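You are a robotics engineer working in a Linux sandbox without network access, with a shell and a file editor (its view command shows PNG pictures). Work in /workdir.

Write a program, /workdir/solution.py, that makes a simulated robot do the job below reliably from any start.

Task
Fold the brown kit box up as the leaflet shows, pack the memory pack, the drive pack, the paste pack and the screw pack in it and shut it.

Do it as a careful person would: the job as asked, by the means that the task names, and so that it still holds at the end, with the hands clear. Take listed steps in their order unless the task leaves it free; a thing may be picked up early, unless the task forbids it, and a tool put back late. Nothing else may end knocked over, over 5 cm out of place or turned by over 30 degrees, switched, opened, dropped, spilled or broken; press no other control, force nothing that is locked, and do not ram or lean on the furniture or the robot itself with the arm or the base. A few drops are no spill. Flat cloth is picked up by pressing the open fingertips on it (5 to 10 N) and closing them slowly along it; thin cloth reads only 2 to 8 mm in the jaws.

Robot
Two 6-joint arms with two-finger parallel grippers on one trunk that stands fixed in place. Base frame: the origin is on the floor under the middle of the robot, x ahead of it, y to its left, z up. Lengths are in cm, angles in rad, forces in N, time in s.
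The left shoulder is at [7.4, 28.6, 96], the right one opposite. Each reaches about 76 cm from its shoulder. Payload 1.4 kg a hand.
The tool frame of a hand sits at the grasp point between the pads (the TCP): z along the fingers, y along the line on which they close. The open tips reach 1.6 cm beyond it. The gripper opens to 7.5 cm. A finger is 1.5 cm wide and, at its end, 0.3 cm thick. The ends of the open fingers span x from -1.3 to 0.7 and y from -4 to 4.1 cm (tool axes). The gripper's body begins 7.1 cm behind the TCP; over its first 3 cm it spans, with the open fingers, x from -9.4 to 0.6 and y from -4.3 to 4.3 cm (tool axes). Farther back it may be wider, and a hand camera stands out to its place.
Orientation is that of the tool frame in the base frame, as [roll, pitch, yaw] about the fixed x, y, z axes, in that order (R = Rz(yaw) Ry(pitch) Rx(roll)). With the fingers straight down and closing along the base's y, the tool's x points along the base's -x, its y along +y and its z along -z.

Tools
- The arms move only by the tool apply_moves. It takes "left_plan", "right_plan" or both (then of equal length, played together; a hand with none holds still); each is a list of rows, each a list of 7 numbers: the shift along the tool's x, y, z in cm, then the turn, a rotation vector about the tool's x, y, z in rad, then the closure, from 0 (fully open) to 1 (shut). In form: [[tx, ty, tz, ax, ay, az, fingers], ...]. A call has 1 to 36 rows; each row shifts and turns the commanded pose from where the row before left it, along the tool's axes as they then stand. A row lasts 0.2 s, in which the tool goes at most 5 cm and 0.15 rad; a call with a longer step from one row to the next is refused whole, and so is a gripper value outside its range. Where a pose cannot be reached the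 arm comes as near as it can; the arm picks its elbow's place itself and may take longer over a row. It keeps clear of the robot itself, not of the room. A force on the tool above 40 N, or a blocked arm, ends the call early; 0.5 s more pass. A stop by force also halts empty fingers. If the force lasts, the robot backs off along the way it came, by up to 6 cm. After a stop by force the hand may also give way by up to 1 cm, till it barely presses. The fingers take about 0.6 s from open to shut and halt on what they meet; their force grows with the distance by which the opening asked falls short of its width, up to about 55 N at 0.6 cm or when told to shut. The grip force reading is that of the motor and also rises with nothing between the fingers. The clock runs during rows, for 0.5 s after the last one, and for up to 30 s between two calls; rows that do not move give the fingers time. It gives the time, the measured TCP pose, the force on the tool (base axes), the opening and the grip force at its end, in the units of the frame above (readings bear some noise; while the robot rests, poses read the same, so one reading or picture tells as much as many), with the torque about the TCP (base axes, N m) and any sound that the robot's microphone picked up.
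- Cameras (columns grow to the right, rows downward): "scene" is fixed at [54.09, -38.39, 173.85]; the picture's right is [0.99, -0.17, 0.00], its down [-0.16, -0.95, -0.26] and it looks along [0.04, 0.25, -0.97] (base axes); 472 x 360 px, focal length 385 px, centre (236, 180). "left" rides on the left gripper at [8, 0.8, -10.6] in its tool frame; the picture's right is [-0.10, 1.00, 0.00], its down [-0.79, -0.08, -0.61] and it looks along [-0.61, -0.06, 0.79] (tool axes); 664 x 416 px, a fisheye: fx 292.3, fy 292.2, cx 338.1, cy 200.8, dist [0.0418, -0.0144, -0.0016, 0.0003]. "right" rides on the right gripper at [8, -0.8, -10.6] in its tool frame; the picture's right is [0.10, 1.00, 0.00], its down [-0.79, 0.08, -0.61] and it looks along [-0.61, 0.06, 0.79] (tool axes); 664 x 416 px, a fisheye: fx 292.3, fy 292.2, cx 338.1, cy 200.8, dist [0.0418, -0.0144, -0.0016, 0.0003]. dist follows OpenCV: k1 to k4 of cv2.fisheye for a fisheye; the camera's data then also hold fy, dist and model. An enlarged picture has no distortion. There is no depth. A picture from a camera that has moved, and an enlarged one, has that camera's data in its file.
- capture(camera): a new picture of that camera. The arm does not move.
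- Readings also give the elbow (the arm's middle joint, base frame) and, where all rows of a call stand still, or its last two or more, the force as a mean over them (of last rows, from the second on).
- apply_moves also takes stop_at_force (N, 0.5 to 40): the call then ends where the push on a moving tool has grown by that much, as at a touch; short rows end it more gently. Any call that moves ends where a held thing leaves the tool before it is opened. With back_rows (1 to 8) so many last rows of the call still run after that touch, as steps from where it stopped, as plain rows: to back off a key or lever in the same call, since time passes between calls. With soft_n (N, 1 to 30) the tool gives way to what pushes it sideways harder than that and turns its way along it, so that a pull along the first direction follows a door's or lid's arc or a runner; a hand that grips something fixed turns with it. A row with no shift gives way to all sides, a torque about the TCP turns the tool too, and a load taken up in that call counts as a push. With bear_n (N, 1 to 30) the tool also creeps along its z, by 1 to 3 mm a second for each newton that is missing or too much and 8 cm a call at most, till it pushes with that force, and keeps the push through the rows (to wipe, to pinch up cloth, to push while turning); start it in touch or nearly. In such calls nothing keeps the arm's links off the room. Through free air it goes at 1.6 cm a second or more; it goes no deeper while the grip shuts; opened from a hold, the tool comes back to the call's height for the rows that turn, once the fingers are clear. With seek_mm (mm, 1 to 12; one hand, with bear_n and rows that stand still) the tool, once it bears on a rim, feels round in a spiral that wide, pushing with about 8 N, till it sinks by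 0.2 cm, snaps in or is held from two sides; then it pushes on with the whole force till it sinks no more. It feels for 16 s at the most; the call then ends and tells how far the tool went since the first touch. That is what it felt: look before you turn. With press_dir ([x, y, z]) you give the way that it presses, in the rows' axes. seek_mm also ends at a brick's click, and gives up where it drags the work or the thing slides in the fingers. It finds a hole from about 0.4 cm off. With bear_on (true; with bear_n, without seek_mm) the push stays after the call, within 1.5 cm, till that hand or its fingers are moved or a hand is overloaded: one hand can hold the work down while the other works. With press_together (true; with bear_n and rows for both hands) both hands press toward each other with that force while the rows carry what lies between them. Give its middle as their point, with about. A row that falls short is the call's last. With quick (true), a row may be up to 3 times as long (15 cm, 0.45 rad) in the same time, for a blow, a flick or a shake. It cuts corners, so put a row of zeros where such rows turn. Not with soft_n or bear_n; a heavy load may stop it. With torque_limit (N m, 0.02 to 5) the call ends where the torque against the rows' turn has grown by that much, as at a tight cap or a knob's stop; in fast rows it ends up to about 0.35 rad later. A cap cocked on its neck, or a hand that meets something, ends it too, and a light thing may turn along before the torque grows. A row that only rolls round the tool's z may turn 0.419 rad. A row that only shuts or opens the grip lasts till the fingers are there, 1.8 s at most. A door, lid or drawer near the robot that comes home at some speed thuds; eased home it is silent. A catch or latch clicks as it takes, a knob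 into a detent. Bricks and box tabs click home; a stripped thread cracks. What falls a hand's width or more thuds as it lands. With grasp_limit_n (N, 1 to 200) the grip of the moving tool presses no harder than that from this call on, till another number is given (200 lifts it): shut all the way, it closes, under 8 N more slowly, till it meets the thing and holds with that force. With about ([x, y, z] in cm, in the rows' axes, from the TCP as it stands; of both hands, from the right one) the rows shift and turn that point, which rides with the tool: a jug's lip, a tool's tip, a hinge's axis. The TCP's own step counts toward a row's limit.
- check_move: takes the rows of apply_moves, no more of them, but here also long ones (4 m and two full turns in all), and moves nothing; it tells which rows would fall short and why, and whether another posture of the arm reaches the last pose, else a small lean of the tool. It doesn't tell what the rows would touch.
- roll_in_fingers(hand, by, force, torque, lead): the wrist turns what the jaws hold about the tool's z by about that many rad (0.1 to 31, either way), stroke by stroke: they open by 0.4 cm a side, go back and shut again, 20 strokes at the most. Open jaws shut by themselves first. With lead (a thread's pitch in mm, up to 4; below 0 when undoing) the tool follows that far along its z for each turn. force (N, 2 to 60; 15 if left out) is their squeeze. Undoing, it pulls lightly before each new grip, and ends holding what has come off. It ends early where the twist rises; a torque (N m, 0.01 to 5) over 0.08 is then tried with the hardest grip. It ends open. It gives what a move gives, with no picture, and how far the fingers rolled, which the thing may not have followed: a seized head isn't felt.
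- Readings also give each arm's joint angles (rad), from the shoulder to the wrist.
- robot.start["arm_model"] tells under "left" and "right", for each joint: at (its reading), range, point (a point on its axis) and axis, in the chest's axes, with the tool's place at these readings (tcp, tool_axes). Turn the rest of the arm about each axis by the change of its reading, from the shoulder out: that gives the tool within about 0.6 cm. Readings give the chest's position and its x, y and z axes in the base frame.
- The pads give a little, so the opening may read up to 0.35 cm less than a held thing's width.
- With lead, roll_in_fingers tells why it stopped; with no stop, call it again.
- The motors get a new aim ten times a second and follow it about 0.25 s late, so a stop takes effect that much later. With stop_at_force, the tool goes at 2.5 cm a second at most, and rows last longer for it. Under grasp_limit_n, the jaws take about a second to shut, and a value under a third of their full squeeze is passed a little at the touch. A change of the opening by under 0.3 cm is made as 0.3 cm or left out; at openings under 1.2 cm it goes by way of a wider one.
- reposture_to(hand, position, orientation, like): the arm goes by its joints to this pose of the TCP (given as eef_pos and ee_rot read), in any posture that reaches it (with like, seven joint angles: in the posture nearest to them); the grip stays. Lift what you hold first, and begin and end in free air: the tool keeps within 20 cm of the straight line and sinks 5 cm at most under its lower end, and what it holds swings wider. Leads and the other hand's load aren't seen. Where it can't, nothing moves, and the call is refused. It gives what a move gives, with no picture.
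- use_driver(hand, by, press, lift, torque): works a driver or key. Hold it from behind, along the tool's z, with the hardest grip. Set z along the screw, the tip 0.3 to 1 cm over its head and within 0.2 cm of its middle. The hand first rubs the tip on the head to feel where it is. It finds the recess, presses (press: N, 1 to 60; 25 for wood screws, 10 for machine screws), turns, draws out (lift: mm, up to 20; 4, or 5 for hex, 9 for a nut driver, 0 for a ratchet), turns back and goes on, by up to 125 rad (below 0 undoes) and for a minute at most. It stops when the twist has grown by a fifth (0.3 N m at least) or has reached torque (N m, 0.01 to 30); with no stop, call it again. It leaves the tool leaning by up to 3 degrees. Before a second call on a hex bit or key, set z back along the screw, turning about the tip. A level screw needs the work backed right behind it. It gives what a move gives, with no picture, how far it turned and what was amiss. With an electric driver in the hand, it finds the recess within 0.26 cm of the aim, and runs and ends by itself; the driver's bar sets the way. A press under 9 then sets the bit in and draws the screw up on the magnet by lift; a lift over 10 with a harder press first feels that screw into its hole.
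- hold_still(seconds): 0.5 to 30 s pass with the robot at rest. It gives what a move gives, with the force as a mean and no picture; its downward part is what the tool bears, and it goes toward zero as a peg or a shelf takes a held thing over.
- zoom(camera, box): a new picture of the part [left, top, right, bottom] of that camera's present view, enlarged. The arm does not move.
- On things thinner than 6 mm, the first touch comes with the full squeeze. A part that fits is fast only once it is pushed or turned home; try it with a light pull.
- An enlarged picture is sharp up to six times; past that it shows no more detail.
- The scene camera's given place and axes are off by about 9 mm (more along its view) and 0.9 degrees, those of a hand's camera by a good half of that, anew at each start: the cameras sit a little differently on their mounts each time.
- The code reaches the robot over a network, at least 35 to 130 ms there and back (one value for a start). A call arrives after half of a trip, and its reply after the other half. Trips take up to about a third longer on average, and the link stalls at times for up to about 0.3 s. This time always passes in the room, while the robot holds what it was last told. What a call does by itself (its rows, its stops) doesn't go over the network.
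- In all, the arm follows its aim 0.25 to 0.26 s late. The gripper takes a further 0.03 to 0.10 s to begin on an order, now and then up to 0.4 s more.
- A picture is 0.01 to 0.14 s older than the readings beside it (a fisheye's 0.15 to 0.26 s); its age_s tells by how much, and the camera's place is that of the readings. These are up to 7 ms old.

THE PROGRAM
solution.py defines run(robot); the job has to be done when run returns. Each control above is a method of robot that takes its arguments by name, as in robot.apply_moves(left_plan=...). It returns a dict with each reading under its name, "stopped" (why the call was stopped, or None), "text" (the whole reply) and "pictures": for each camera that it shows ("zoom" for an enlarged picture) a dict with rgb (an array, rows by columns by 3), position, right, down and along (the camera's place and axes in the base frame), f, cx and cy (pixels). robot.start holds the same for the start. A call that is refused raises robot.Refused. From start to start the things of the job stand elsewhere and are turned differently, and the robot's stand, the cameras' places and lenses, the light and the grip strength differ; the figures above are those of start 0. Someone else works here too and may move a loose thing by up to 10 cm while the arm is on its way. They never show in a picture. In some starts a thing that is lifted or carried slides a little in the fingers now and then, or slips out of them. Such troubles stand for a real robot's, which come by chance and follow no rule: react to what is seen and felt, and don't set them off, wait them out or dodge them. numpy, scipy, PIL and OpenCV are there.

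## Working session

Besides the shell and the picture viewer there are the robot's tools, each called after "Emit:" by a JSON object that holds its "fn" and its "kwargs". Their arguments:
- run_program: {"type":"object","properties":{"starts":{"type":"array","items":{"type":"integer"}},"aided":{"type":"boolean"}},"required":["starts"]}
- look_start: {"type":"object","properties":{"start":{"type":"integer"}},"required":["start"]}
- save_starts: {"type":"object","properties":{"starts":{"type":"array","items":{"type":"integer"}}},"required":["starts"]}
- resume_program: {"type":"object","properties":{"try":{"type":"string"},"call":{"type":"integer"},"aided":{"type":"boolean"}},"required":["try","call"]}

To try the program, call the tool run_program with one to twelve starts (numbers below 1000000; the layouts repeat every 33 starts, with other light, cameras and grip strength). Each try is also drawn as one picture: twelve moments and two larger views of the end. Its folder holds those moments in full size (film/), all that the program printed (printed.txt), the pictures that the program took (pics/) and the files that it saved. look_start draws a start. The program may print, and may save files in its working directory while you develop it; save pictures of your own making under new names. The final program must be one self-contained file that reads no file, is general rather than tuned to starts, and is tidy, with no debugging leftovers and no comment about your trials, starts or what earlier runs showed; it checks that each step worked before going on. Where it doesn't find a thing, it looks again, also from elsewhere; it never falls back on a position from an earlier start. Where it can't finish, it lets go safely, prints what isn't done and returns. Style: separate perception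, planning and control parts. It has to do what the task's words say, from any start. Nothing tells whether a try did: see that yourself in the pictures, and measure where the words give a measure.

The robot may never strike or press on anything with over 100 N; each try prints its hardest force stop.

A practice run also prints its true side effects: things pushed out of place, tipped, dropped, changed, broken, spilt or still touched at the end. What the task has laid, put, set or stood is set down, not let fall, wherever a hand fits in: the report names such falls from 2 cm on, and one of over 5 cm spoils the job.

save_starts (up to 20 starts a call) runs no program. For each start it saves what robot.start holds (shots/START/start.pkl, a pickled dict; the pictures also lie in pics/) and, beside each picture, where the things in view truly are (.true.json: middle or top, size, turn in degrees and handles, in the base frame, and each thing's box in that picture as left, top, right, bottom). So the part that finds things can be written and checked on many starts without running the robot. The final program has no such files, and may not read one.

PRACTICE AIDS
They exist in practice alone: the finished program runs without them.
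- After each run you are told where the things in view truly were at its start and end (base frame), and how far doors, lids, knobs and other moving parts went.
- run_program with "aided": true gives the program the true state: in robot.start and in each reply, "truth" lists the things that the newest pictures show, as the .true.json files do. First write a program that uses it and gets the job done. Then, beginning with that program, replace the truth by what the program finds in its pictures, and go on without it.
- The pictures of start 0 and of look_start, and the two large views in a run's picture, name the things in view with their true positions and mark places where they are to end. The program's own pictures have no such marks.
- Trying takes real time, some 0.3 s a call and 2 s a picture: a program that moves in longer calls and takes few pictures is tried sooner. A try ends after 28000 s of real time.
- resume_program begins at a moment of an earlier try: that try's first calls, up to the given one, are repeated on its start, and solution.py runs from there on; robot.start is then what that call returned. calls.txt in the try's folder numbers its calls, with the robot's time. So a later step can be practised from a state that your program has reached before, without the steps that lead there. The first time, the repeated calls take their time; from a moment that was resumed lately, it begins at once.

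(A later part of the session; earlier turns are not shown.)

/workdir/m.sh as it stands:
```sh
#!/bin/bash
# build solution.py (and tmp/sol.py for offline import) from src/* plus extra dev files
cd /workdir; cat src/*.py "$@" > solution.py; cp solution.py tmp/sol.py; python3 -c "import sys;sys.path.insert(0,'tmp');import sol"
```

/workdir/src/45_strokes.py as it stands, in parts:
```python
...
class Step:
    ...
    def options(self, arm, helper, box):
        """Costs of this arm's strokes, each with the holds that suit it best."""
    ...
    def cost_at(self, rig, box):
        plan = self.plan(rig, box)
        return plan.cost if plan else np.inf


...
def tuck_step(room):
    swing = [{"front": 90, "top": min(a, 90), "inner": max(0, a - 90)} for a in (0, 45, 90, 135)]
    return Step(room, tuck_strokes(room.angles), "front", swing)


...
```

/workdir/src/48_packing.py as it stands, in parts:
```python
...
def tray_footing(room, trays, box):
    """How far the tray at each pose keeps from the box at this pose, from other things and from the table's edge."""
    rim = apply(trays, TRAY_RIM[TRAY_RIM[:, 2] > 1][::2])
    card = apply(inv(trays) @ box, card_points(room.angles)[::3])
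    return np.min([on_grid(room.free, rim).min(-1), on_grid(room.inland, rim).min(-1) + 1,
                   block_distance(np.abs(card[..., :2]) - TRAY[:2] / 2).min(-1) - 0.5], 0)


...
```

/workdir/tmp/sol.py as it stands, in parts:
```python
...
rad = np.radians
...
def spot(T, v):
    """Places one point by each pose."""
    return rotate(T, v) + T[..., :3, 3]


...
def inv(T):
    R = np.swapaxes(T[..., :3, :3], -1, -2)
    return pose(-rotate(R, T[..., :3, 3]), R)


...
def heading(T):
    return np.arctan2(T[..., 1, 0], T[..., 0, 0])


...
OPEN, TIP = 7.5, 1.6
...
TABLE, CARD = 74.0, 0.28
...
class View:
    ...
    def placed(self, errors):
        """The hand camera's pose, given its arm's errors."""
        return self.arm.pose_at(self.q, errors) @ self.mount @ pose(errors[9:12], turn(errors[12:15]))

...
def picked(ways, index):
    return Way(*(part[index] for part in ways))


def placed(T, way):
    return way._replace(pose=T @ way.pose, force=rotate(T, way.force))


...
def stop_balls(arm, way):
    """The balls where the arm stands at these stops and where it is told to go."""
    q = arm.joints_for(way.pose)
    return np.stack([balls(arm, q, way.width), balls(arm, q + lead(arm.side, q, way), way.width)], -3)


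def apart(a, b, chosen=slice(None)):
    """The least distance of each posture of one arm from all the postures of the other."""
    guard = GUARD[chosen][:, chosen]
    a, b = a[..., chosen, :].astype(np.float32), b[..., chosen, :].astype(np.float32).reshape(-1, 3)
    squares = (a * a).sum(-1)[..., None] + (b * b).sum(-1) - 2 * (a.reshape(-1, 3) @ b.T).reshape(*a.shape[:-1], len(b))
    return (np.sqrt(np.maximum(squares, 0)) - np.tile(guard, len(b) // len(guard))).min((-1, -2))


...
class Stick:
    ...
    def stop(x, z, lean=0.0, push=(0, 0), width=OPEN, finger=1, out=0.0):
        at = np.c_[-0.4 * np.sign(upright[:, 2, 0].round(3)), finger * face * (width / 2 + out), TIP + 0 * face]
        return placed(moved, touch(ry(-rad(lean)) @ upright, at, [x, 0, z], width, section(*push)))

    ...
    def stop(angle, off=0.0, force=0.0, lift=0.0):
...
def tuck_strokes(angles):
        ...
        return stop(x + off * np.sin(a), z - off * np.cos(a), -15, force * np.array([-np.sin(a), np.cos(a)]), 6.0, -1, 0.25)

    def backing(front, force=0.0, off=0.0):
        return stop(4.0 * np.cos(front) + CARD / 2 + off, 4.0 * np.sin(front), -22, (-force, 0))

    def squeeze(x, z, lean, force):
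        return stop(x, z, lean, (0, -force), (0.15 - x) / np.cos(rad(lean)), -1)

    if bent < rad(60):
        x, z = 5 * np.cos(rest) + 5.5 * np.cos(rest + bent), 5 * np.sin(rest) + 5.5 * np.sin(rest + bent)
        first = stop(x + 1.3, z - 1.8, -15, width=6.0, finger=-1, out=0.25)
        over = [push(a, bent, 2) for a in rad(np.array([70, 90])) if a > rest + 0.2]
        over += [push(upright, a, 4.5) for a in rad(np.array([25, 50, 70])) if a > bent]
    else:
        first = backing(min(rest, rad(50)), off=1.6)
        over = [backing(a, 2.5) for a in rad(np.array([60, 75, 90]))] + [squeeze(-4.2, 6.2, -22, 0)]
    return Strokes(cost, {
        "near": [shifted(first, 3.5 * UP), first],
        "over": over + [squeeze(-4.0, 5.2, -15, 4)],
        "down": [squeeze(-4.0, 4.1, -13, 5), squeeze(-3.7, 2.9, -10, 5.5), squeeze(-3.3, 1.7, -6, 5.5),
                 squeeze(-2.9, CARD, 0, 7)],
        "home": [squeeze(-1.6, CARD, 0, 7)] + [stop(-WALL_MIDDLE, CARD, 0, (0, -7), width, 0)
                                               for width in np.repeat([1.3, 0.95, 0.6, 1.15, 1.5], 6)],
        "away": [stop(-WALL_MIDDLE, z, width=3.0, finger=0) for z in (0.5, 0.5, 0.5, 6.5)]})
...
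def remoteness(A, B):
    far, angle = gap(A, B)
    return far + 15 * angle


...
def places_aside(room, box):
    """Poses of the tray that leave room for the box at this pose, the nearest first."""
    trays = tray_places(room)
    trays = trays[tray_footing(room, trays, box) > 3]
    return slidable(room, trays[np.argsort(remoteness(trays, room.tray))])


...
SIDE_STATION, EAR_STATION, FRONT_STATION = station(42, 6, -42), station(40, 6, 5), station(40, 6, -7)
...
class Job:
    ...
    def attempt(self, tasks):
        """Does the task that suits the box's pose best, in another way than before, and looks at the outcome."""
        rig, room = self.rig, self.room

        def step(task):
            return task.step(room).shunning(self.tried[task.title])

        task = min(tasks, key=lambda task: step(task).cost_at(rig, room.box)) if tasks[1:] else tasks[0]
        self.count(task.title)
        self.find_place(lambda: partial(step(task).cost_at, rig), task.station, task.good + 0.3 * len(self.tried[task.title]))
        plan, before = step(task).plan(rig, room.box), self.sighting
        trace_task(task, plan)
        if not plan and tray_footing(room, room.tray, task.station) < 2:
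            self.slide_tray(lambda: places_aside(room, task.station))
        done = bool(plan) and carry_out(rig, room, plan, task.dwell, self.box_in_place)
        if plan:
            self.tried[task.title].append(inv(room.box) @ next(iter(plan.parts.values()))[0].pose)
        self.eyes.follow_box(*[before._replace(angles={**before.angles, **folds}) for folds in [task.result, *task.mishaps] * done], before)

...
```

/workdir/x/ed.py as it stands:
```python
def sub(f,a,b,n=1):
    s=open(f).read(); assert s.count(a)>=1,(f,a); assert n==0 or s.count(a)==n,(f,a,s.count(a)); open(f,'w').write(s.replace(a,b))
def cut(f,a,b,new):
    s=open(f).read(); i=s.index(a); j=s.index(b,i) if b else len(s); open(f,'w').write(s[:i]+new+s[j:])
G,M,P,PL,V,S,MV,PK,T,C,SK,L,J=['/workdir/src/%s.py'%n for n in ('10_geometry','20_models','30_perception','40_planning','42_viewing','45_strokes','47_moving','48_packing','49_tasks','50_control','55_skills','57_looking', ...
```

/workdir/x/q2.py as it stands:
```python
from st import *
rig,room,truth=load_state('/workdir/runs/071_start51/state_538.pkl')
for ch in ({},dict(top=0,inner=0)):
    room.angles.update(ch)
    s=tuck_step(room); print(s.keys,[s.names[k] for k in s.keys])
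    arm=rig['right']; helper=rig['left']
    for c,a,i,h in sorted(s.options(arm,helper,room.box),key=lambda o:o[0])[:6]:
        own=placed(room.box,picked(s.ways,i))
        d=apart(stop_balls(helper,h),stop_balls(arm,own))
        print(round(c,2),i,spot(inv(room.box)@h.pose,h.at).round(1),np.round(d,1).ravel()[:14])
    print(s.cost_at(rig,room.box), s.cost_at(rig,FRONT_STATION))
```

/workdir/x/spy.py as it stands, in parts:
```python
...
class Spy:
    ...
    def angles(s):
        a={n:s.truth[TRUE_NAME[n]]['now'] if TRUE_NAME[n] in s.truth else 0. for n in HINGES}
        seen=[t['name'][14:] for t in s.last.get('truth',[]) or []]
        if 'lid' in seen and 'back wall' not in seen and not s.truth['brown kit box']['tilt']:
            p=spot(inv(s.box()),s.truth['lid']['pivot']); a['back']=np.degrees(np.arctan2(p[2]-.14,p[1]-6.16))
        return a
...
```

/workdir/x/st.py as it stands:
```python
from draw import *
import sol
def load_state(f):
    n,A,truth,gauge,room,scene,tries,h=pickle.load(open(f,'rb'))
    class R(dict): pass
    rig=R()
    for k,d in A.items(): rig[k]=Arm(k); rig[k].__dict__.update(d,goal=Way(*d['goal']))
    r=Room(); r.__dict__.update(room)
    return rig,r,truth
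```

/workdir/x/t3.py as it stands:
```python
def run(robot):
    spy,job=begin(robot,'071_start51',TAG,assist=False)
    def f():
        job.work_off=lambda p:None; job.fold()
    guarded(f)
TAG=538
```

```bash
cd /workdir/x; cat > e_.py <<'E'
from ed import *
sub(S,"return stop(4.0 * np.cos(front) + CARD / 2 + off, 4.0 * np.sin(front), -22, (-force, 0))","return stop(4.3 * np.cos(front) + CARD / 2 + off, 4.3 * np.sin(front), -15, (-force, 0))")
sub(S,"if bent < rad(60):","if bent < rad(80):")
sub(S,"[squeeze(-4.2, 6.2, -22, 0)]","[squeeze(-4.6, 5.9, -15, 0)]")
E
python3 e_.py; cd ..; ./m.sh x/spy.py x/t3.py; cd x; OPENBLAS_NUM_THREADS=1 timeout 200 python3 q2.py; cat ../src/47_moving.py
```

```text
[ 0  5 10 45] ['near', 'over', 'down', 'away']
1.71 23 [-0.   3.5  0.3] [-1.7  1.2]
2.04 9 [-0.   3.5  0.3] [-1.3  1.7]
2.13 11 [-0.   3.5  0.3] [-1.4  1.7]
2.19 9 [-0.   3.5  0.3] [-3.1 -0.2]
2.23 25 [-0.   3.5  0.3] [-1.7  1.2]
2.33 9 [-0.   3.5  0.3] [-1.5  0.5]
inf inf
[ 0  5 11 46] ['near', 'over', 'down', 'away']
1.78 23 [-0.   3.5  0.3] [1.4 4.2]
1.95 23 [-0.   3.5  0.3] [-0.   2.6]
2.12 9 [-0.   3.5  0.3] [1.5 4.3]
2.21 11 [-0.   3.5  0.3] [1.4 4.3]
2.21 25 [-0.   3.5  0.3] [1.6 4.3]
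2.25 9 [-0.   3.5  0.3] [-0.1  2.6]
1.7817301235865568 1.6061597455391694


# ======================================================================== planning: moving the box

DRAG_SPOTS = {"floor": [(0, 0), (-5, 0), (5, 0), (0, -4), (0, 4), (-6.5, -4), (6.5, -4), (-6.5, 4), (6.5, 4)],
              "front": [(-7, -8.6), (0, -8.6), (7, -8.6)], "inner": [(-6.5, -14), (0, -14), (6.5, -14)],
              "back": [(-7, 8.6), (0, 8.6), (7, 8.6)], "lid": [(-6.5, 14), (6.5, 14), (0, 15), (-6.5, 20), (6.5, 20)]}
DRAG_PRESS = 9.0
STATIONS = np.array([pose([x, y, TABLE], rz(rad(yaw))) for x in range(26, 49, 2) for y in range(-4, 29, 2) for yaw in range(-112, 36, 7)])
STRAYS = [(0.7, 0.7, 0.03), (-0.7, 0.7, -0.03), (0.7, -0.7, -0.03), (-0.7, -0.7, 0.03)]


def course(start, target, step=4.0):
    """Poses of the box on its way."""
    far, angle = gap(start, target)
    shares = np.linspace(0, 1, int(max(far, 27 * angle) / step) + 3)
    return pose(start[:3, 3] + np.outer(shares, target[:3, 3] - start[:3, 3]),
                rz(heading(start) + shares * wrap(heading(target) - heading(start))))


def usable(room, arm, ways, cost, groups, most):
    """Of each group of ways, the best few that the arm can follow without touching anything."""
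    found = np.flatnonzero(reachable(arm.side, ways.pose).all(1))
    least = slack(arm, picked(ways, found)).min(1)
    found, cost = found[least > 0.07], (cost[found] + 4 * np.maximum(0, 0.3 - least))[least > 0.07]
    chosen = np.concatenate([np.zeros(0, int)] + [
        thinned(np.flatnonzero(groups[found] == g)[np.argsort(cost[groups[found] == g])], most) for g in set(groups[found])])
    if len(chosen):
        own = picked(ways, found[chosen])
        chosen = chosen[room.margin(arm, arm.joints_for(own.pose), own.width).min(1) > 0.6]
    return found[chosen], cost[chosen]


def drag_plan(rig, room, target):
    """Fingertips press on the flat blank and slide it: one to shift it, two far apart to turn it as well."""
    flat = [name for name in DRAG_SPOTS if frames(room.angles)[name][2, 2] > np.cos(rad(4))]
    spots = np.array([[*at, CARD] for name in flat for at in DRAG_SPOTS[name]])
    boxes, turned = course(room.box, target), pointing(*TURNS[TURNS[:, 0] > 50].T)
    which = np.repeat(np.arange(len(spots)), len(turned))
    R = np.tile(turned, (len(spots), 1, 1))[:, None]
    places = np.swapaxes(apply(boxes, spots), 0, 1)[which]
    ways = touch(R, fingertip(R), places, 0, DRAG_PRESS * (0.45 * unit(np.gradient(places, axis=1)) - UP))
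    card = standing(room.angles)
    clear = np.ones(len(R), bool)
    for k in (0, -1) if len(card) else ():
        centres = apply(inv(boxes[k]) @ ways.pose[:, k], on_hand(HAND_BALLS, 0))
        clear &= (cKDTree(card).query(centres, distance_upper_bound=5)[0] - HAND_BALLS[:, 4]).min(1) > 0.6
    ways, which = picked(ways, clear), which[clear]
    best = {side: usable(room, rig[side], ways, 1 + ways.pose[:, 0, 2, 2], which, 12) for side in SIDES}
    options = []
    if gap(room.box, target)[1] < rad(4):
        options = [(cost + 0.1 * norm(spots[which[i]]), {side: i}) for side in SIDES for i, cost in zip(*best[side])]
    elif len(best["left"][0]) and len(best["right"][0]):
        (left, left_cost), (right, right_cost) = best["left"], best["right"]
        keys = [0, len(boxes) // 2, -1]
        own = {side: stop_balls(rig[side], picked(ways, np.ix_(best[side][0], keys)))[:, :, 1] for side in SIDES}
        for n, (i, cost) in enumerate(zip(left, left_cost)):
            between = norm(spots[which[right]] - spots[which[i]])
            guard = np.min([apart(own["right"][:, k], own["left"][n, k]) for k in range(3)], 0)
            total = cost + right_cost + 30 / np.maximum(between, 1) + 0.3 * np.maximum(0, 4 - guard)
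            options += [(total[k], {"left": i, "right": right[k]}) for k in np.flatnonzero((between > 15) & (guard > 1))]
    if not options:
        return None
    hands = {}
    for side, i in min(options, key=lambda option: option[0])[1].items():
        path = [picked(ways, (i, k)) for k in range(len(boxes))]
        first, last = unloaded(path[0]), unloaded(path[-1])
        hands[side] = {"near": [shifted(first, 1.5 * UP)], "press": [first, first._replace(force=-DRAG_PRESS * UP)],
                       "drag": path, "away": [last._replace(force=-DRAG_PRESS * UP), last, shifted(last, 1.5 * UP)]}
    return hands


def lead_plan(rig, room, target):
    """The jaws take a standing side wall from above and lead the box."""
    walls = {name: (0, -2, 2) for name in WALLS if room.angles[name] > 70}
    (cost, grips), boxes = wall_grips(room.angles, walls, np.arange(-30, 31, 10)), course(room.box, target)
    ways = stacked([placed(box, grips) for box in boxes])
    options = [(total, side, i) for side in SIDES for i, total in zip(*usable(room, rig[side], ways, cost, 0 * cost, 30))]
    if not options:
        return None
    _, side, i = min(options)
    path = [picked(ways, (i, k)) for k in range(len(boxes))]
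    shut = [way._replace(width=0.0) for way in path]
    return {side: {"near": [shifted(path[0], 3.5 * UP), path[0]], "grip": shut[:1], "drag": shut,
                   "open": path[-1:], "away": [shifted(path[-1], 3.5 * UP)]}}


def remoteness(A, B):
    far, angle = gap(A, B)
    return far + 15 * angle


def move_plan(rig, room, target):
    """The pose that the box can reach on its way to the target, and named lists of stops for each hand; or None."""
    def clear(start, goal):
        return room.footing(course(start, goal, 1.5)).min() > min(0.4, room.footing(room.box) - 0.3)

    shift, spin = pose(target[:3, 3], room.box[:3, :3]), pose(room.box[:3, 3], target[:3, :3])
    aside = [pose([x, y, 0]) @ room.box for x, y in itertools.product((-8, -4, 0, 4, 8), repeat=2)]
    detours = STATIONS[room.footing(STATIONS) > 1.5]
    detours = detours[thinned(np.argsort(remoteness(detours, target) + 0.7 * remoteness(detours, room.box)), 40)]
    goals = [target, blend(room.box, target, 0.6), shift, spin, blend(room.box, target, 0.35), blend(room.box, shift, 0.5),
             *sorted(aside, key=lambda T: remoteness(T, target))[:12], *detours]
    walled = max(room.angles["sideL"], room.angles["sideR"]) > 70
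    for direct, goal in itertools.product((True, False), goals):
        if remoteness(room.box, goal) > (0 if goal is target else 3) and clear(room.box, goal) and clear(goal, target) == direct:
            for plan in (lead_plan, drag_plan) if walled else (drag_plan,):
                hands = plan(rig, room, goal)
                if hands:
                    return goal, hands
    return None


def find_station(room, rate, usual, good, shunned=()):
    """A pose near the usual one at which a step costs little even if the box ends a little off it; and that cost."""
    boxes = STATIONS[room.footing(STATIONS) > 1.0]
    ranks = remoteness(boxes, usual) + 0.2 * remoteness(boxes, room.box) + 3 * np.maximum(0, 2.5 - room.footing(boxes))
    best, untried = (np.inf, None), np.all([ranks < np.inf] + [remoteness(boxes, box) > 3.5 for box in shunned], 0)
    for count in range(250):
        if best[0] <= good or count > 45 and best[1] is not None or not untried.any():
            break
        box = boxes[np.where(untried, ranks, np.inf).argmin()]
        cost = rate(box)
        untried &= remoteness(boxes, box) > (2.5 if cost < good + 1.5 else 4.5)
        if cost < best[0] - 0.1:
            nearby = [rate(pose([x, y, 0]) @ box @ pose(R=rz(a))) for x, y, a in STRAYS]
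            best = min(best, (np.minimum(nearby, cost + 2).mean(), box), key=lambda option: option[0])
    return best
```

```bash
cd /workdir/x; cat > e_.py <<'E'
from ed import *
sub(S,"4.3 * np.sin(front), -15, (-force, 0))","4.3 * np.sin(front), -15, (-force, 0), 6.6)")
sub(S,"rad(np.array([60, 75, 90]))]","rad(np.linspace(56, 90, 4))]")
sub(J,"""        if not plan and tray_footing(room, room.tray, task.station) < 2:
""","""        if not plan and tray_footing(room, room.tray, task.station) < 1:
""")
E
python3 e_.py; cd ..; ./m.sh x/spy.py x/t3.py; cd x; OPENBLAS_NUM_THREADS=1 timeout 200 python3 q2.py; cat ../src/48_packing.py
```

```text
[ 0  5 11 46] ['near', 'over', 'down', 'away']
inf inf
[ 0  5 11 46] ['near', 'over', 'down', 'away']
1.78 23 [-0.   3.5  0.3] [1.4 4.2]
1.95 23 [-0.   3.5  0.3] [-0.   2.6]
2.12 9 [-0.   3.5  0.3] [1.5 4.3]
2.21 11 [-0.   3.5  0.3] [1.4 4.3]
2.21 25 [-0.   3.5  0.3] [1.6 4.3]
2.25 9 [-0.   3.5  0.3] [-0.1  2.6]
1.7817301235865568 1.6061597455391694


# ======================================================================== planning: the packs

# Where each pack's underside goes, in the order of packing: two stacks, well clear of wings and flap.
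LAYOUT = {"memory": (0, 2.5, CARD), "drive": (0, 2.6, CARD + PACKS["memory"][2]),
          "paste": (0, -2.25, CARD), "screw": (0, -2.0, CARD + PACKS["paste"][2])}
GRIP_DEPTH, PICK_HEIGHT, CARRY_HEIGHT = 1.05, 3.5, 6.5
Carry = namedtuple("Carry", "cost side grip target")
Carry.__doc__ = "A hand, its stop in the pack's frame, and the pack's berth in the box's frame."


def berth(name):
    return pose(LAYOUT[name] + PACKS[name][2] / 2 * UP)


def lies_well(name, packed):
    """Whether a pack at this pose in the box is near enough to its berth."""
    points = apply(inv(berth(name)) @ packed, block_points(PACKS[name]))
    return (np.abs(points[:, :2]) < PACKS[name][:2] / 2 + [2.2, 0.85]).all()


def pack_grips(name):
    """Costs and stops of grips across a pack, in its own frame."""
    length, width, height = PACKS[name]
    along, face, tilt, lean = np.array(list(itertools.product(
        np.linspace(-1, 1, 7) * (length / 2 - 1.0), (0, np.pi), rad(np.arange(-48, 49, 8)), rad([0, -5, 5])))).T
    R = rx(lean) @ ry(tilt) @ rz(face) @ rx(np.pi)
    tips = section(along + 0.5 * np.sin(-tilt), height / 2 - GRIP_DEPTH)
    return 0.25 * np.abs(along) + (tilt / 0.6) ** 2 + 5 * np.abs(lean), touch(R, [0, 0, TIP], tips, width + 0.5)


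def grip_costs(arm, grips, poses, lift):
    """What it costs the arm to come down with each grip on a pack at each pose; infinite where it cannot."""
    found = np.nonzero(reachable(arm.side, poses[:, None] @ grips.pose))
    ways = placed(poses[found[0]], picked(grips, found[1]))
    least = np.minimum(slack(arm, ways), slack(arm, shifted(ways, lift * UP)))
    cost = np.full((len(poses), len(grips.width)), np.inf)
    cost[found] = np.where(least > 0.05, 4 * np.maximum(0, 0.25 - least), np.inf)
    return cost


def hovering(room, name, grip):
    """The stop above a pack from which the hand looks at it once more."""
    return shifted(placed(room.pack_pose(name), grip._replace(width=OPEN if name in room.packs else grip.width + 1)), PICK_HEIGHT * UP)


class Packing:
    """The grips with which one pack can be laid in its berth, beside the packs that go in before it."""

    def __init__(self, rig, room, name, tried=()):
        self.rig, self.room, self.name = rig, room, name
        cost, grips = pack_grips(name)
        cost = cost + 0.6 * likeness(grips.pose, tried)
        self.berths = berth(name) @ pose(R=rz(np.array([0, np.pi])))
        others = {**{other: berth(other) for other in itertools.takewhile(name.__ne__, LAYOUT)}, **room.packed}
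        card = standing(room.angles)
        around = np.vstack([card] + [apply(T, block_points(PACKS[other], 0.6)) for other, T in others.items() if other != name])
        walls, left = (np.array([card_margin(placed(T, grips), points) for T in self.berths]) for points in (card, around))
        cost = cost + np.where((walls > -0.15) & (left > min(-0.15, left.max() - 0.3)), 3 * np.maximum(0, 0.25 - left), np.inf)
        able = np.isfinite(cost).any(0)
        self.cost, self.grips = cost[:, able], picked(grips, able)

    def costs(self, side, sources, box):
        """Costs by the pack's pose, the way round that it is laid, and the grip."""
        arm = self.rig[side]
        drops = self.cost + grip_costs(arm, self.grips, box @ self.berths, CARRY_HEIGHT)
        able, picks = np.isfinite(drops).any(0), np.full((len(sources), len(self.grips.width)), np.inf)
        picks[:, able] = grip_costs(arm, picked(self.grips, able), sources, PICK_HEIGHT)
        return picks[:, None] + drops

    def rough_costs(self, sources):
        return np.min([self.costs(side, sources, self.room.box).min((1, 2), initial=np.inf) for side in SIDES], 0)

    def plan(self, box):
        """The best carry into the box at this pose that touches nothing on the way down; it may cost infinitely much."""
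        room, source = self.room, self.room.pack_pose(self.name)
        costs = np.array([self.costs(side, source[None], box)[0] for side in SIDES])
        card = apply(box, np.vstack([standing(room.angles)] + [apply(T, block_points(PACKS[other], 0.6))
                                                               for other, T in room.packed.items() if other != self.name]))
        best, least = Carry(np.inf, None, None, None), np.array([0.8, 2.2]) * (self.name in room.packs)
        for index in thinned(np.argsort(costs, None)[:np.isfinite(costs).sum()], 80):
            hand, way_round, i = np.unravel_index(index, costs.shape)
            if costs.flat[index] >= best.cost:
                break
            arm, grip, target = self.rig[SIDES[hand]], picked(self.grips, i), self.berths[way_round]
            q = arm.joints_for(np.array([source, box @ target]) @ grip.pose)
            clear = card_margin(stacked([placed(source, grip), hovering(room, self.name, grip)]), card).min()
            cost = costs.flat[index] + 2 * max(0, least[1] - clear)
            if cost < best.cost and clear > least[0] and room.margin(arm, q, grip.width + 1).min() > 0:
                best = Carry(cost, arm.side, grip, target)
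        return best


def tray_grips(room):
    """Costs and stops of grips on the tray's rim that keep clear of the packs, in the tray's frame."""
    costs, grips = [], []
    for wall, yaw in enumerate(rad([0, 90, 180, 270])):
        cost, stop = astride(pose(R=rz(yaw)), (0, -4.5, 4.5) if wall % 2 else (0, -7, 7, -12, 12), np.arange(-45, 46, 9))
        costs.append(0.3 * cost)
        grips.append(stop(TRAY[wall % 2] / 2 - 0.15, TRAY_FLOOR, width=2.2, finger=0))
    grips = Way(*(np.concatenate(part) for part in zip(*grips)))
    around = [apply(inv(room.tray) @ T, block_points(PACKS[name], 0.6)) for name, T in room.packs.items()]
    clear = card_margin(grips, np.vstack([TRAY_RIM] + around)) > 0.25
    return np.concatenate(costs)[clear], picked(grips, clear)


def tray_plan(rig, room, target):
    """The jaws take the tray's rim and slide it to the target. Gives named lists of stops for a hand, or None."""
    trays, (cost, grips), card = course(room.tray, target), tray_grips(room), room.card()[::2]
    ways = stacked([placed(T, grips) for T in trays])
    options = [(total, side, i) for side in SIDES for i, total in zip(*usable(room, rig[side], ways, cost, 0 * cost, 30))]
    for _, side, i in sorted(options):
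        path = [picked(ways, (i, k)) for k in range(len(trays))]
        ends = stacked([shifted(path[k], PICK_HEIGHT * UP) for k in (0, -1)])
        if card_margin(picked(ways, i), card).min() > 1.5 and slack(rig[side], ends).min() > 0.03:
            return {side: {"near": [picked(ends, 0), shifted(path[0], 1.2 * UP)], "touch": [path[0]._replace(force=-2.5 * UP)],
                           "grip": [path[0]._replace(width=0.0)], "drag": [way._replace(width=0.0) for way in path],
                           "open": path[-1:], "away": [picked(ends, 1)]}}
    return None


def tray_footing(room, trays, box):
    """How far the tray at each pose keeps from the box at this pose, from other things and from the table's edge."""
    rim = apply(trays, TRAY_RIM[TRAY_RIM[:, 2] > 1][::2])
    card = apply(inv(trays) @ box, card_points(room.angles)[::3])
    return np.min([on_grid(room.free, rim).min(-1), on_grid(room.inland, rim).min(-1) + 1,
                   block_distance(np.abs(card[..., :2]) - TRAY[:2] / 2).min(-1) - 0.5], 0)


def tray_places(room):
    steps = np.array(list(itertools.product(np.arange(-27, 13, 3), np.arange(-21, 22, 3), rad(np.arange(-60, 61, 15)))))
    trays = pose(room.tray[:3, 3] + steps * [1, 1, 0], room.tray[:3, :3] @ rz(steps[:, 2]))
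    return trays[tray_footing(room, trays, room.box) > 1.5]


def slidable(room, trays):
    """Some of these ranked poses to which the tray's way is free."""
    least = min(0.5, tray_footing(room, room.tray, room.box) - 0.3)
    return [T for T in trays[thinned(np.arange(len(trays)), 60)] if tray_footing(room, course(room.tray, T, 2), room.box).min() > least]


def places_aside(room, box):
    """Poses of the tray that leave room for the box at this pose, the nearest first."""
    trays = tray_places(room)
    trays = trays[tray_footing(room, trays, box) > 3]
    return slidable(room, trays[np.argsort(remoteness(trays, room.tray))])


def places_at_hand(rig, room):
    """Poses of the tray, those first from which its packs go into the box most easily."""
    trays = tray_places(room)
    cost = 0.1 * remoteness(trays, room.tray)
    for rank, name in enumerate(name for name in LAYOUT if name in room.on_tray()):
        sources = trays @ inv(room.tray) @ room.packs[name]
        cost += np.minimum(Packing(rig, room, name).rough_costs(sources), 6 if rank else np.inf)
        trays, cost = (part[np.argsort(cost)[:min(300, np.isfinite(cost).sum())]] for part in (trays, cost))
    return slidable(room, trays) if (remoteness(trays[:1], room.tray) > 2).all() else []
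```

```bash
cd /workdir/x; cat > e_.py <<'E'
from ed import *
sub(S,"4.3 * np.sin(front), -15, (-force, 0), 6.6)","4.3 * np.sin(front), -6, (-force, 0), 6.6)")
sub(S,"rad(np.linspace(56, 90, 4))] + [squeeze(-4.6, 5.9, -15, 0)]","rad(np.linspace(60, 90, 3))] + [squeeze(x, 6.0, -15, 0) for x in (-5.2, -4.0)]")
sub(J,"""        if not plan and tray_footing(room, room.tray, task.station) < 1:
""","""        if not plan and tray_footing(room, room.tray, task.station) < 2:
""")
sub(PK,"trays = trays[tray_footing(room, trays, box) > 3]","trays = trays[(tray_footing(room, trays, box) > 3) & (remoteness(trays, room.tray) > 2)]")
E
python3 e_.py; cd ..; ./m.sh x/spy.py x/t3.py; cd x; OPENBLAS_NUM_THREADS=1 timeout 200 python3 q2.py; cat > q3.py <<'E'
from st import *
rig,room,truth=load_state('/workdir/runs/071_start51/state_538.pkl')
print(tray_footing(room,room.tray,FRONT_STATION), room.tray[:2,3])
T=places_aside(room,FRONT_STATION); print(len(T),[ (t[:2,3].round(1),round(np.degrees(heading(t)))) for t in T[:5]])
E
python3 q3.py
```

```text
[ 0  5 11 46] ['near', 'over', 'down', 'away']
1.82 23 [-0.   3.5  0.3] [-1.9  1.3]
2.04 9 [-0.   3.5  0.3] [-1.4  1.8]
2.26 11 [-0.   3.5  0.3] [-1.6  1.7]
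2.33 9 [-0.   3.5  0.3] [-1.9  0.1]
2.35 39 [-0.   3.5  0.3] [-1.   2.3]
2.39 25 [-0.   3.5  0.3] [-1.9  1.2]
inf inf
[ 0  5 11 46] ['near', 'over', 'down', 'away']
1.78 23 [-0.   3.5  0.3] [1.4 4.2]
1.95 23 [-0.   3.5  0.3] [-0.   2.6]
2.12 9 [-0.   3.5  0.3] [1.5 4.3]
2.21 11 [-0.   3.5  0.3] [1.4 4.3]
2.21 25 [-0.   3.5  0.3] [1.6 4.3]
2.25 9 [-0.   3.5  0.3] [-0.1  2.6]
1.7817301235865568 1.6061597455391694
-0.3504690186807347 [64.06 -6.15]
0 []
```

```bash
cd /workdir/x; cat > e_.py <<'E'
from ed import *
sub(J,"""        if not plan and tray_footing(room, room.tray, task.station) < 2:
""","""        if not plan:
""")
sub(PK,"trays = trays[(tray_footing(room, trays, box) > 3) & (remoteness(trays, room.tray) > 2)]","trays = trays[(tray_footing(room, trays, box) > 3) & (tray_footing(room, room.tray, box) <= 3)]")
sub(PK,"at this pose, the nearest first.","at this pose, the nearest first; none if it has room already.")
E
python3 e_.py; cd ..; ./m.sh x/spy.py x/t3.py; cd x; cat > q2.py <<'E'
from st import *
rig,room,truth=load_state('/workdir/runs/071_start51/state_538.pkl')
for ch in ({},dict(top=0,inner=0)):
    room.angles.update(ch)
    s=tuck_step(room); print(s.keys,[s.names[k] for k in s.keys])
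    arm=rig['right']; helper=rig['left']
    for c,a,i,h in sorted(s.options(arm,helper,room.box),key=lambda o:o[0])[:3]:
        own=placed(room.box,picked(s.ways,i)); r=stop_balls(arm,own)
        d=[apart(stop_balls(helper,h),r[k]).min() for k in [*range(14),20,30,40,-4,-1]]
        print(round(c,2),i,spot(inv(room.box)@h.pose,h.at).round(1),np.round(d,1))
    print(spot(inv(room.box)@own.pose,np.zeros(3))[:13].round(1).T)
    print(s.cost_at(rig,room.box), s.cost_at(rig,FRONT_STATION))
E
OPENBLAS_NUM_THREADS=1 timeout 200 python3 q2.py; grep -n "def astride" -A14 ../src/45_strokes.py | head -3
```

```text
[ 0  5 11 46] ['near', 'over', 'down', 'away']
1.82 23 [-0.   3.5  0.3] [ 4.2  3.5  0.  -0.9 -1.9  1.5  2.6  2.4  2.1  2.2  2.2  1.4  2.1  2.4  2.4  2.4  2.4  2.5  3.6]
2.04 9 [-0.   3.5  0.3] [ 4.5  3.8  0.4 -0.5 -1.4  1.8  2.9  2.7  2.5  2.5  2.3  1.5  2.   2.3  2.3  2.3  2.3  2.5  3.9]
2.26 11 [-0.   3.5  0.3] [ 4.4  3.7  0.2 -0.7 -1.6  1.7  2.8  2.6  2.3  2.3  2.2  1.4  2.   2.4  2.4  2.4  2.4  2.4  3.7]
[[-0.2 -0.2 -0.2 -0.2 -0.2 -0.2 -0.2 -0.2 -0.2 -0.2 -0.2 -0.2 -0.2]
 [-7.6 -7.6 -5.3 -4.3 -3.2 -4.1 -4.7 -4.7 -4.6 -4.7 -4.8 -4.8 -5.4]
 [ 8.7  5.2  5.7  6.1  6.3  6.9  7.   6.2  5.2  4.2  3.2  1.9  1.9]]
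inf inf
[ 0  5 11 46] ['near', 'over', 'down', 'away']
1.78 23 [-0.   3.5  0.3] [15.5 14.9  9.3  6.5  4.   3.4  3.1  2.4  2.1  2.2  2.2  1.4  2.1  2.4  2.4  2.4  2.4  2.5  3.6]
1.95 23 [-0.   3.5  0.3] [13.9 13.3  7.7  4.9  2.5  1.7  1.5  0.8  0.6  0.7  0.7 -0.   0.6  1.   1.   1.   1.   1.   1.9]
2.12 9 [-0.   3.5  0.3] [15.6 15.   9.4  6.6  4.1  3.4  3.2  2.7  2.5  2.5  2.3  1.5  2.   2.3  2.3  2.3  2.3  2.5  3.9]
[[  0.1   0.1   0.1   0.1   0.1   0.1   0.1   0.1   0.1   0.1   0.1   0.1   0.1]
 [-17.9 -17.9 -12.8  -9.9  -8.4  -7.1  -6.4  -4.7  -4.6  -4.7  -4.8  -4.8  -5.4]
 [ 10.4   6.9   8.9   9.5   9.2   8.4   7.4   6.2   5.2   4.2   3.2   1.9   1.9]]
1.7817301235865568 1.6061597455391694
93:def astride(frame, places, tilts=(0, -10, 10, -20, 20, -30, 30)):
94-    """Makes stops for jaws that close across a crease; they lean in toward it, and tilt along it."""
95-    along, face, tilt = np.array(list(itertools.product(places, (1, -1), rad(tilts)))).T
```

```bash
cd /workdir/x; cat > e_.py <<'E'
from ed import *
sub(S,"4.3 * np.sin(front), -6, (-force, 0), 6.6)","4.3 * np.sin(front), -30, (-force, 0),\n                    np.interp(front, rad(np.array([55, 90])), [OPEN, 5.5]))")
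sub(S," + [squeeze(x, 6.0, -15, 0) for x in (-5.2, -4.0)]"," + [squeeze(-4.2, 6.2, -22, 0)]")
E
python3 e_.py; cd ..; ./m.sh x/spy.py x/t3.py; cd x; OPENBLAS_NUM_THREADS=1 timeout 200 python3 q2.py
```

```text
[ 0  5 10 45] ['near', 'over', 'down', 'away']
1.71 23 [-0.   3.5  0.3] [5.8 5.5 2.2 1.9 1.5 2.8 2.4 2.1 2.2 2.2 1.4 2.1 2.4 2.4 2.4 2.4 2.4 2.5 3.6]
1.88 23 [-0.   3.5  0.3] [ 4.2  3.9  0.7  0.4  0.   1.3  0.8  0.6  0.7  0.7 -0.   0.6  1.   1.   1.   1.   1.   1.   1.9]
2.04 9 [-0.   3.5  0.3] [6.  5.6 2.3 2.  1.6 3.1 2.7 2.5 2.5 2.3 1.5 2.  2.3 2.3 2.3 2.3 2.3 2.5 3.9]
[[ 0.1  0.1  0.1  0.1  0.1  0.1  0.1  0.1  0.1  0.1  0.1  0.1  0.1]
 [-8.3 -8.3 -6.1 -5.5 -4.7 -4.8 -4.7 -4.6 -4.7 -4.8 -4.8 -5.4 -5.8]
 [10.1  6.6  7.   7.2  7.1  6.8  6.2  5.2  4.2  3.2  1.9  1.9  1.9]]
1.7073828549785157 1.5318124769311283
[ 0  5 11 46] ['near', 'over', 'down', 'away']
1.78 23 [-0.   3.5  0.3] [15.5 14.9  9.3  6.5  4.   3.4  3.1  2.4  2.1  2.2  2.2  1.4  2.1  2.4  2.4  2.4  2.4  2.5  3.6]
1.95 23 [-0.   3.5  0.3] [13.9 13.3  7.7  4.9  2.5  1.7  1.5  0.8  0.6  0.7  0.7 -0.   0.6  1.   1.   1.   1.   1.   1.9]
2.12 9 [-0.   3.5  0.3] [15.6 15.   9.4  6.6  4.1  3.4  3.2  2.7  2.5  2.5  2.3  1.5  2.   2.3  2.3  2.3  2.3  2.5  3.9]
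[[  0.1   0.1   0.1   0.1   0.1   0.1   0.1   0.1   0.1   0.1   0.1   0.1   0.1]
 [-17.9 -17.9 -12.8  -9.9  -8.4  -7.1  -6.4  -4.7  -4.6  -4.7  -4.8  -4.8  -5.4]
 [ 10.4   6.9   8.9   9.5   9.2   8.4   7.4   6.2   5.2   4.2   3.2   1.9   1.9]]
1.7817301235865568 1.6061597455391694
```

Emit:
{"fn": "resume_program", "kwargs": {"try": "071_start51", "call": 538, "aided": true}}

```text
start 51: the program ran to its end; ended at 1110 s after 51 calls; force stops 0; side effects: none; picture: runs/075_start51/film.png
truly, at the start (base frame, cm): brown kit box middle [41.2, 15.3, 74.1], turned -32.0 degrees; memory pack middle [65.9, -3.8, 75.2], turned -42.0 degrees; brown kit box inside top [41.2, 15.4, 74.3], turned -32.0 degrees; drive pack middle [70.6, 1.4, 75.2], turned -42.0 degrees; paste pack middle [61.3, -9.0, 75.3], turned -42.0 degrees; screw pack middle [56.8, -14.0, 75.3], turned -42.0 degrees; brown kit box left side middle [31.3, 21.4, 74.1], turned to 0.0 degrees (shut 90.0, open 0.0); brown kit box left back ear middle [35.8, 28.6, 74.1], turned to 0.0 degrees (shut 90.0, open 0.0); brown kit box left front ear middle [26.7, 13.9, 74.1], turned to -0.0 degrees (shut 90.0, open 0.0); brown kit box back wall middle [45.7, 22.5, 74.1], turned to -0.0 degrees (shut 90.0, open 0.0); brown kit box front wall middle [36.6, 8.0, 74.1], turned to -0.0 degrees (shut 90.0, open 0.0); brown kit box wall top middle [35.2, 5.6, 74.1], turned to -0.0 degrees (shut 90.0, open 0.0); brown kit box inner wall middle [33.7, 3.4, 74.1], turned to -0.0 degrees (shut 90.0, open 0.0); brown kit box left lid wing middle [41.2, 35.1, 74.1], turned to 0.0 degrees (shut 90.0, open 0.0); brown kit box lid middle [49.9, 29.4, 74.1], turned to -0.0 degrees (shut 90.0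, open 0.0); brown kit box right side middle [51.0, 9.1, 74.1], turned to 0.0 degrees (shut 90.0, open 0.0)
truly, at the end (base frame, cm): brown kit box middle [39.8, 7.9, 74.2], turned 27.0 degrees; memory pack middle [65.9, -3.8, 75.2], turned -42.0 degrees; brown kit box inside top [39.8, 8.0, 74.3], turned 27.0 degrees; drive pack middle [70.6, 1.4, 75.2], turned -42.0 degrees; paste pack middle [61.3, -9.0, 75.3], turned -42.0 degrees; screw pack middle [56.8, -14.0, 75.3], turned -42.0 degrees; brown kit box lid flap middle [29.2, 28.7, 78.8], turned to 1.1 degrees (shut 90.0, open 0.0); brown kit box lid middle [32.5, 22.4, 76.1], turned to 20.3 degrees (shut 90.0, open 0.0); brown kit box left lid wing middle [23.0, 17.8, 76.2], turned to 0.2 degrees (shut 90.0, open 0.0); brown kit box left back ear middle [31.5, 10.0, 76.6], turned to 92.2 degrees (shut 90.0, open 0.0); brown kit box left front ear middle [36.9, -0.2, 76.6], turned to 89.6 degrees (shut 90.0, open 0.0); brown kit box left side middle [31.6, 3.7, 76.6], turned to 88.7 degrees (shut 90.0, open 0.0); brown kit box back wall middle [36.0, 15.5, 74.2], turned to -0.1 degrees (shut 90.0, open 0.0); brown kit box wall top middle [42.5, 2.6, 79.0], turned to 80.5 degrees (shut 90.0, open 0.0); brown kit box right lid wing middle [41.7, 27.3, 76.2], turned to 0.1 degrees (shut 90.0, open 0.0); brown kit box right back ear middle [42.8, 16.4, 76.5], turned to 79.7 degrees (shut 90.0, open 0.0)
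truly, parts that move: brown kit box left side turns from 90 (shut) to 0 (open) degrees: 0 at the start, 0 to 88.7 on the way, 88.7 at the end; brown kit box left back ear turns from 90 (shut) to 0 (open) degrees: 0 at the start, 0 to 92.3 on the way, 92.2 at the end; brown kit box left front ear turns from 90 (shut) to 0 (open) degrees: -0 at the start, -0 to 100.7 on the way, 89.6 at the end; brown kit box back wall turns from 90 (shut) to 0 (open) degrees: -0 at the start, -0.1 to -0 on the way, -0.1 at the end; brown kit box front wall turns from 90 (shut) to 0 (open) degrees: -0 at the start, -0 to 89.8 on the way, 89.5 at the end; brown kit box wall top turns from 90 (shut) to 0 (open) degrees: -0 at the start, -0 to 80.5 on the way, 80.5 at the end; brown kit box inner wall turns from 90 (shut) to 0 (open) degrees: -0 at the start, -0 to 107.3 on the way, 98.5 at the end; brown kit box left lid wing turns from 90 (shut) to 0 (open) degrees: 0 at the start, 0 to 0.2 on the way, 0.2 at the end
```

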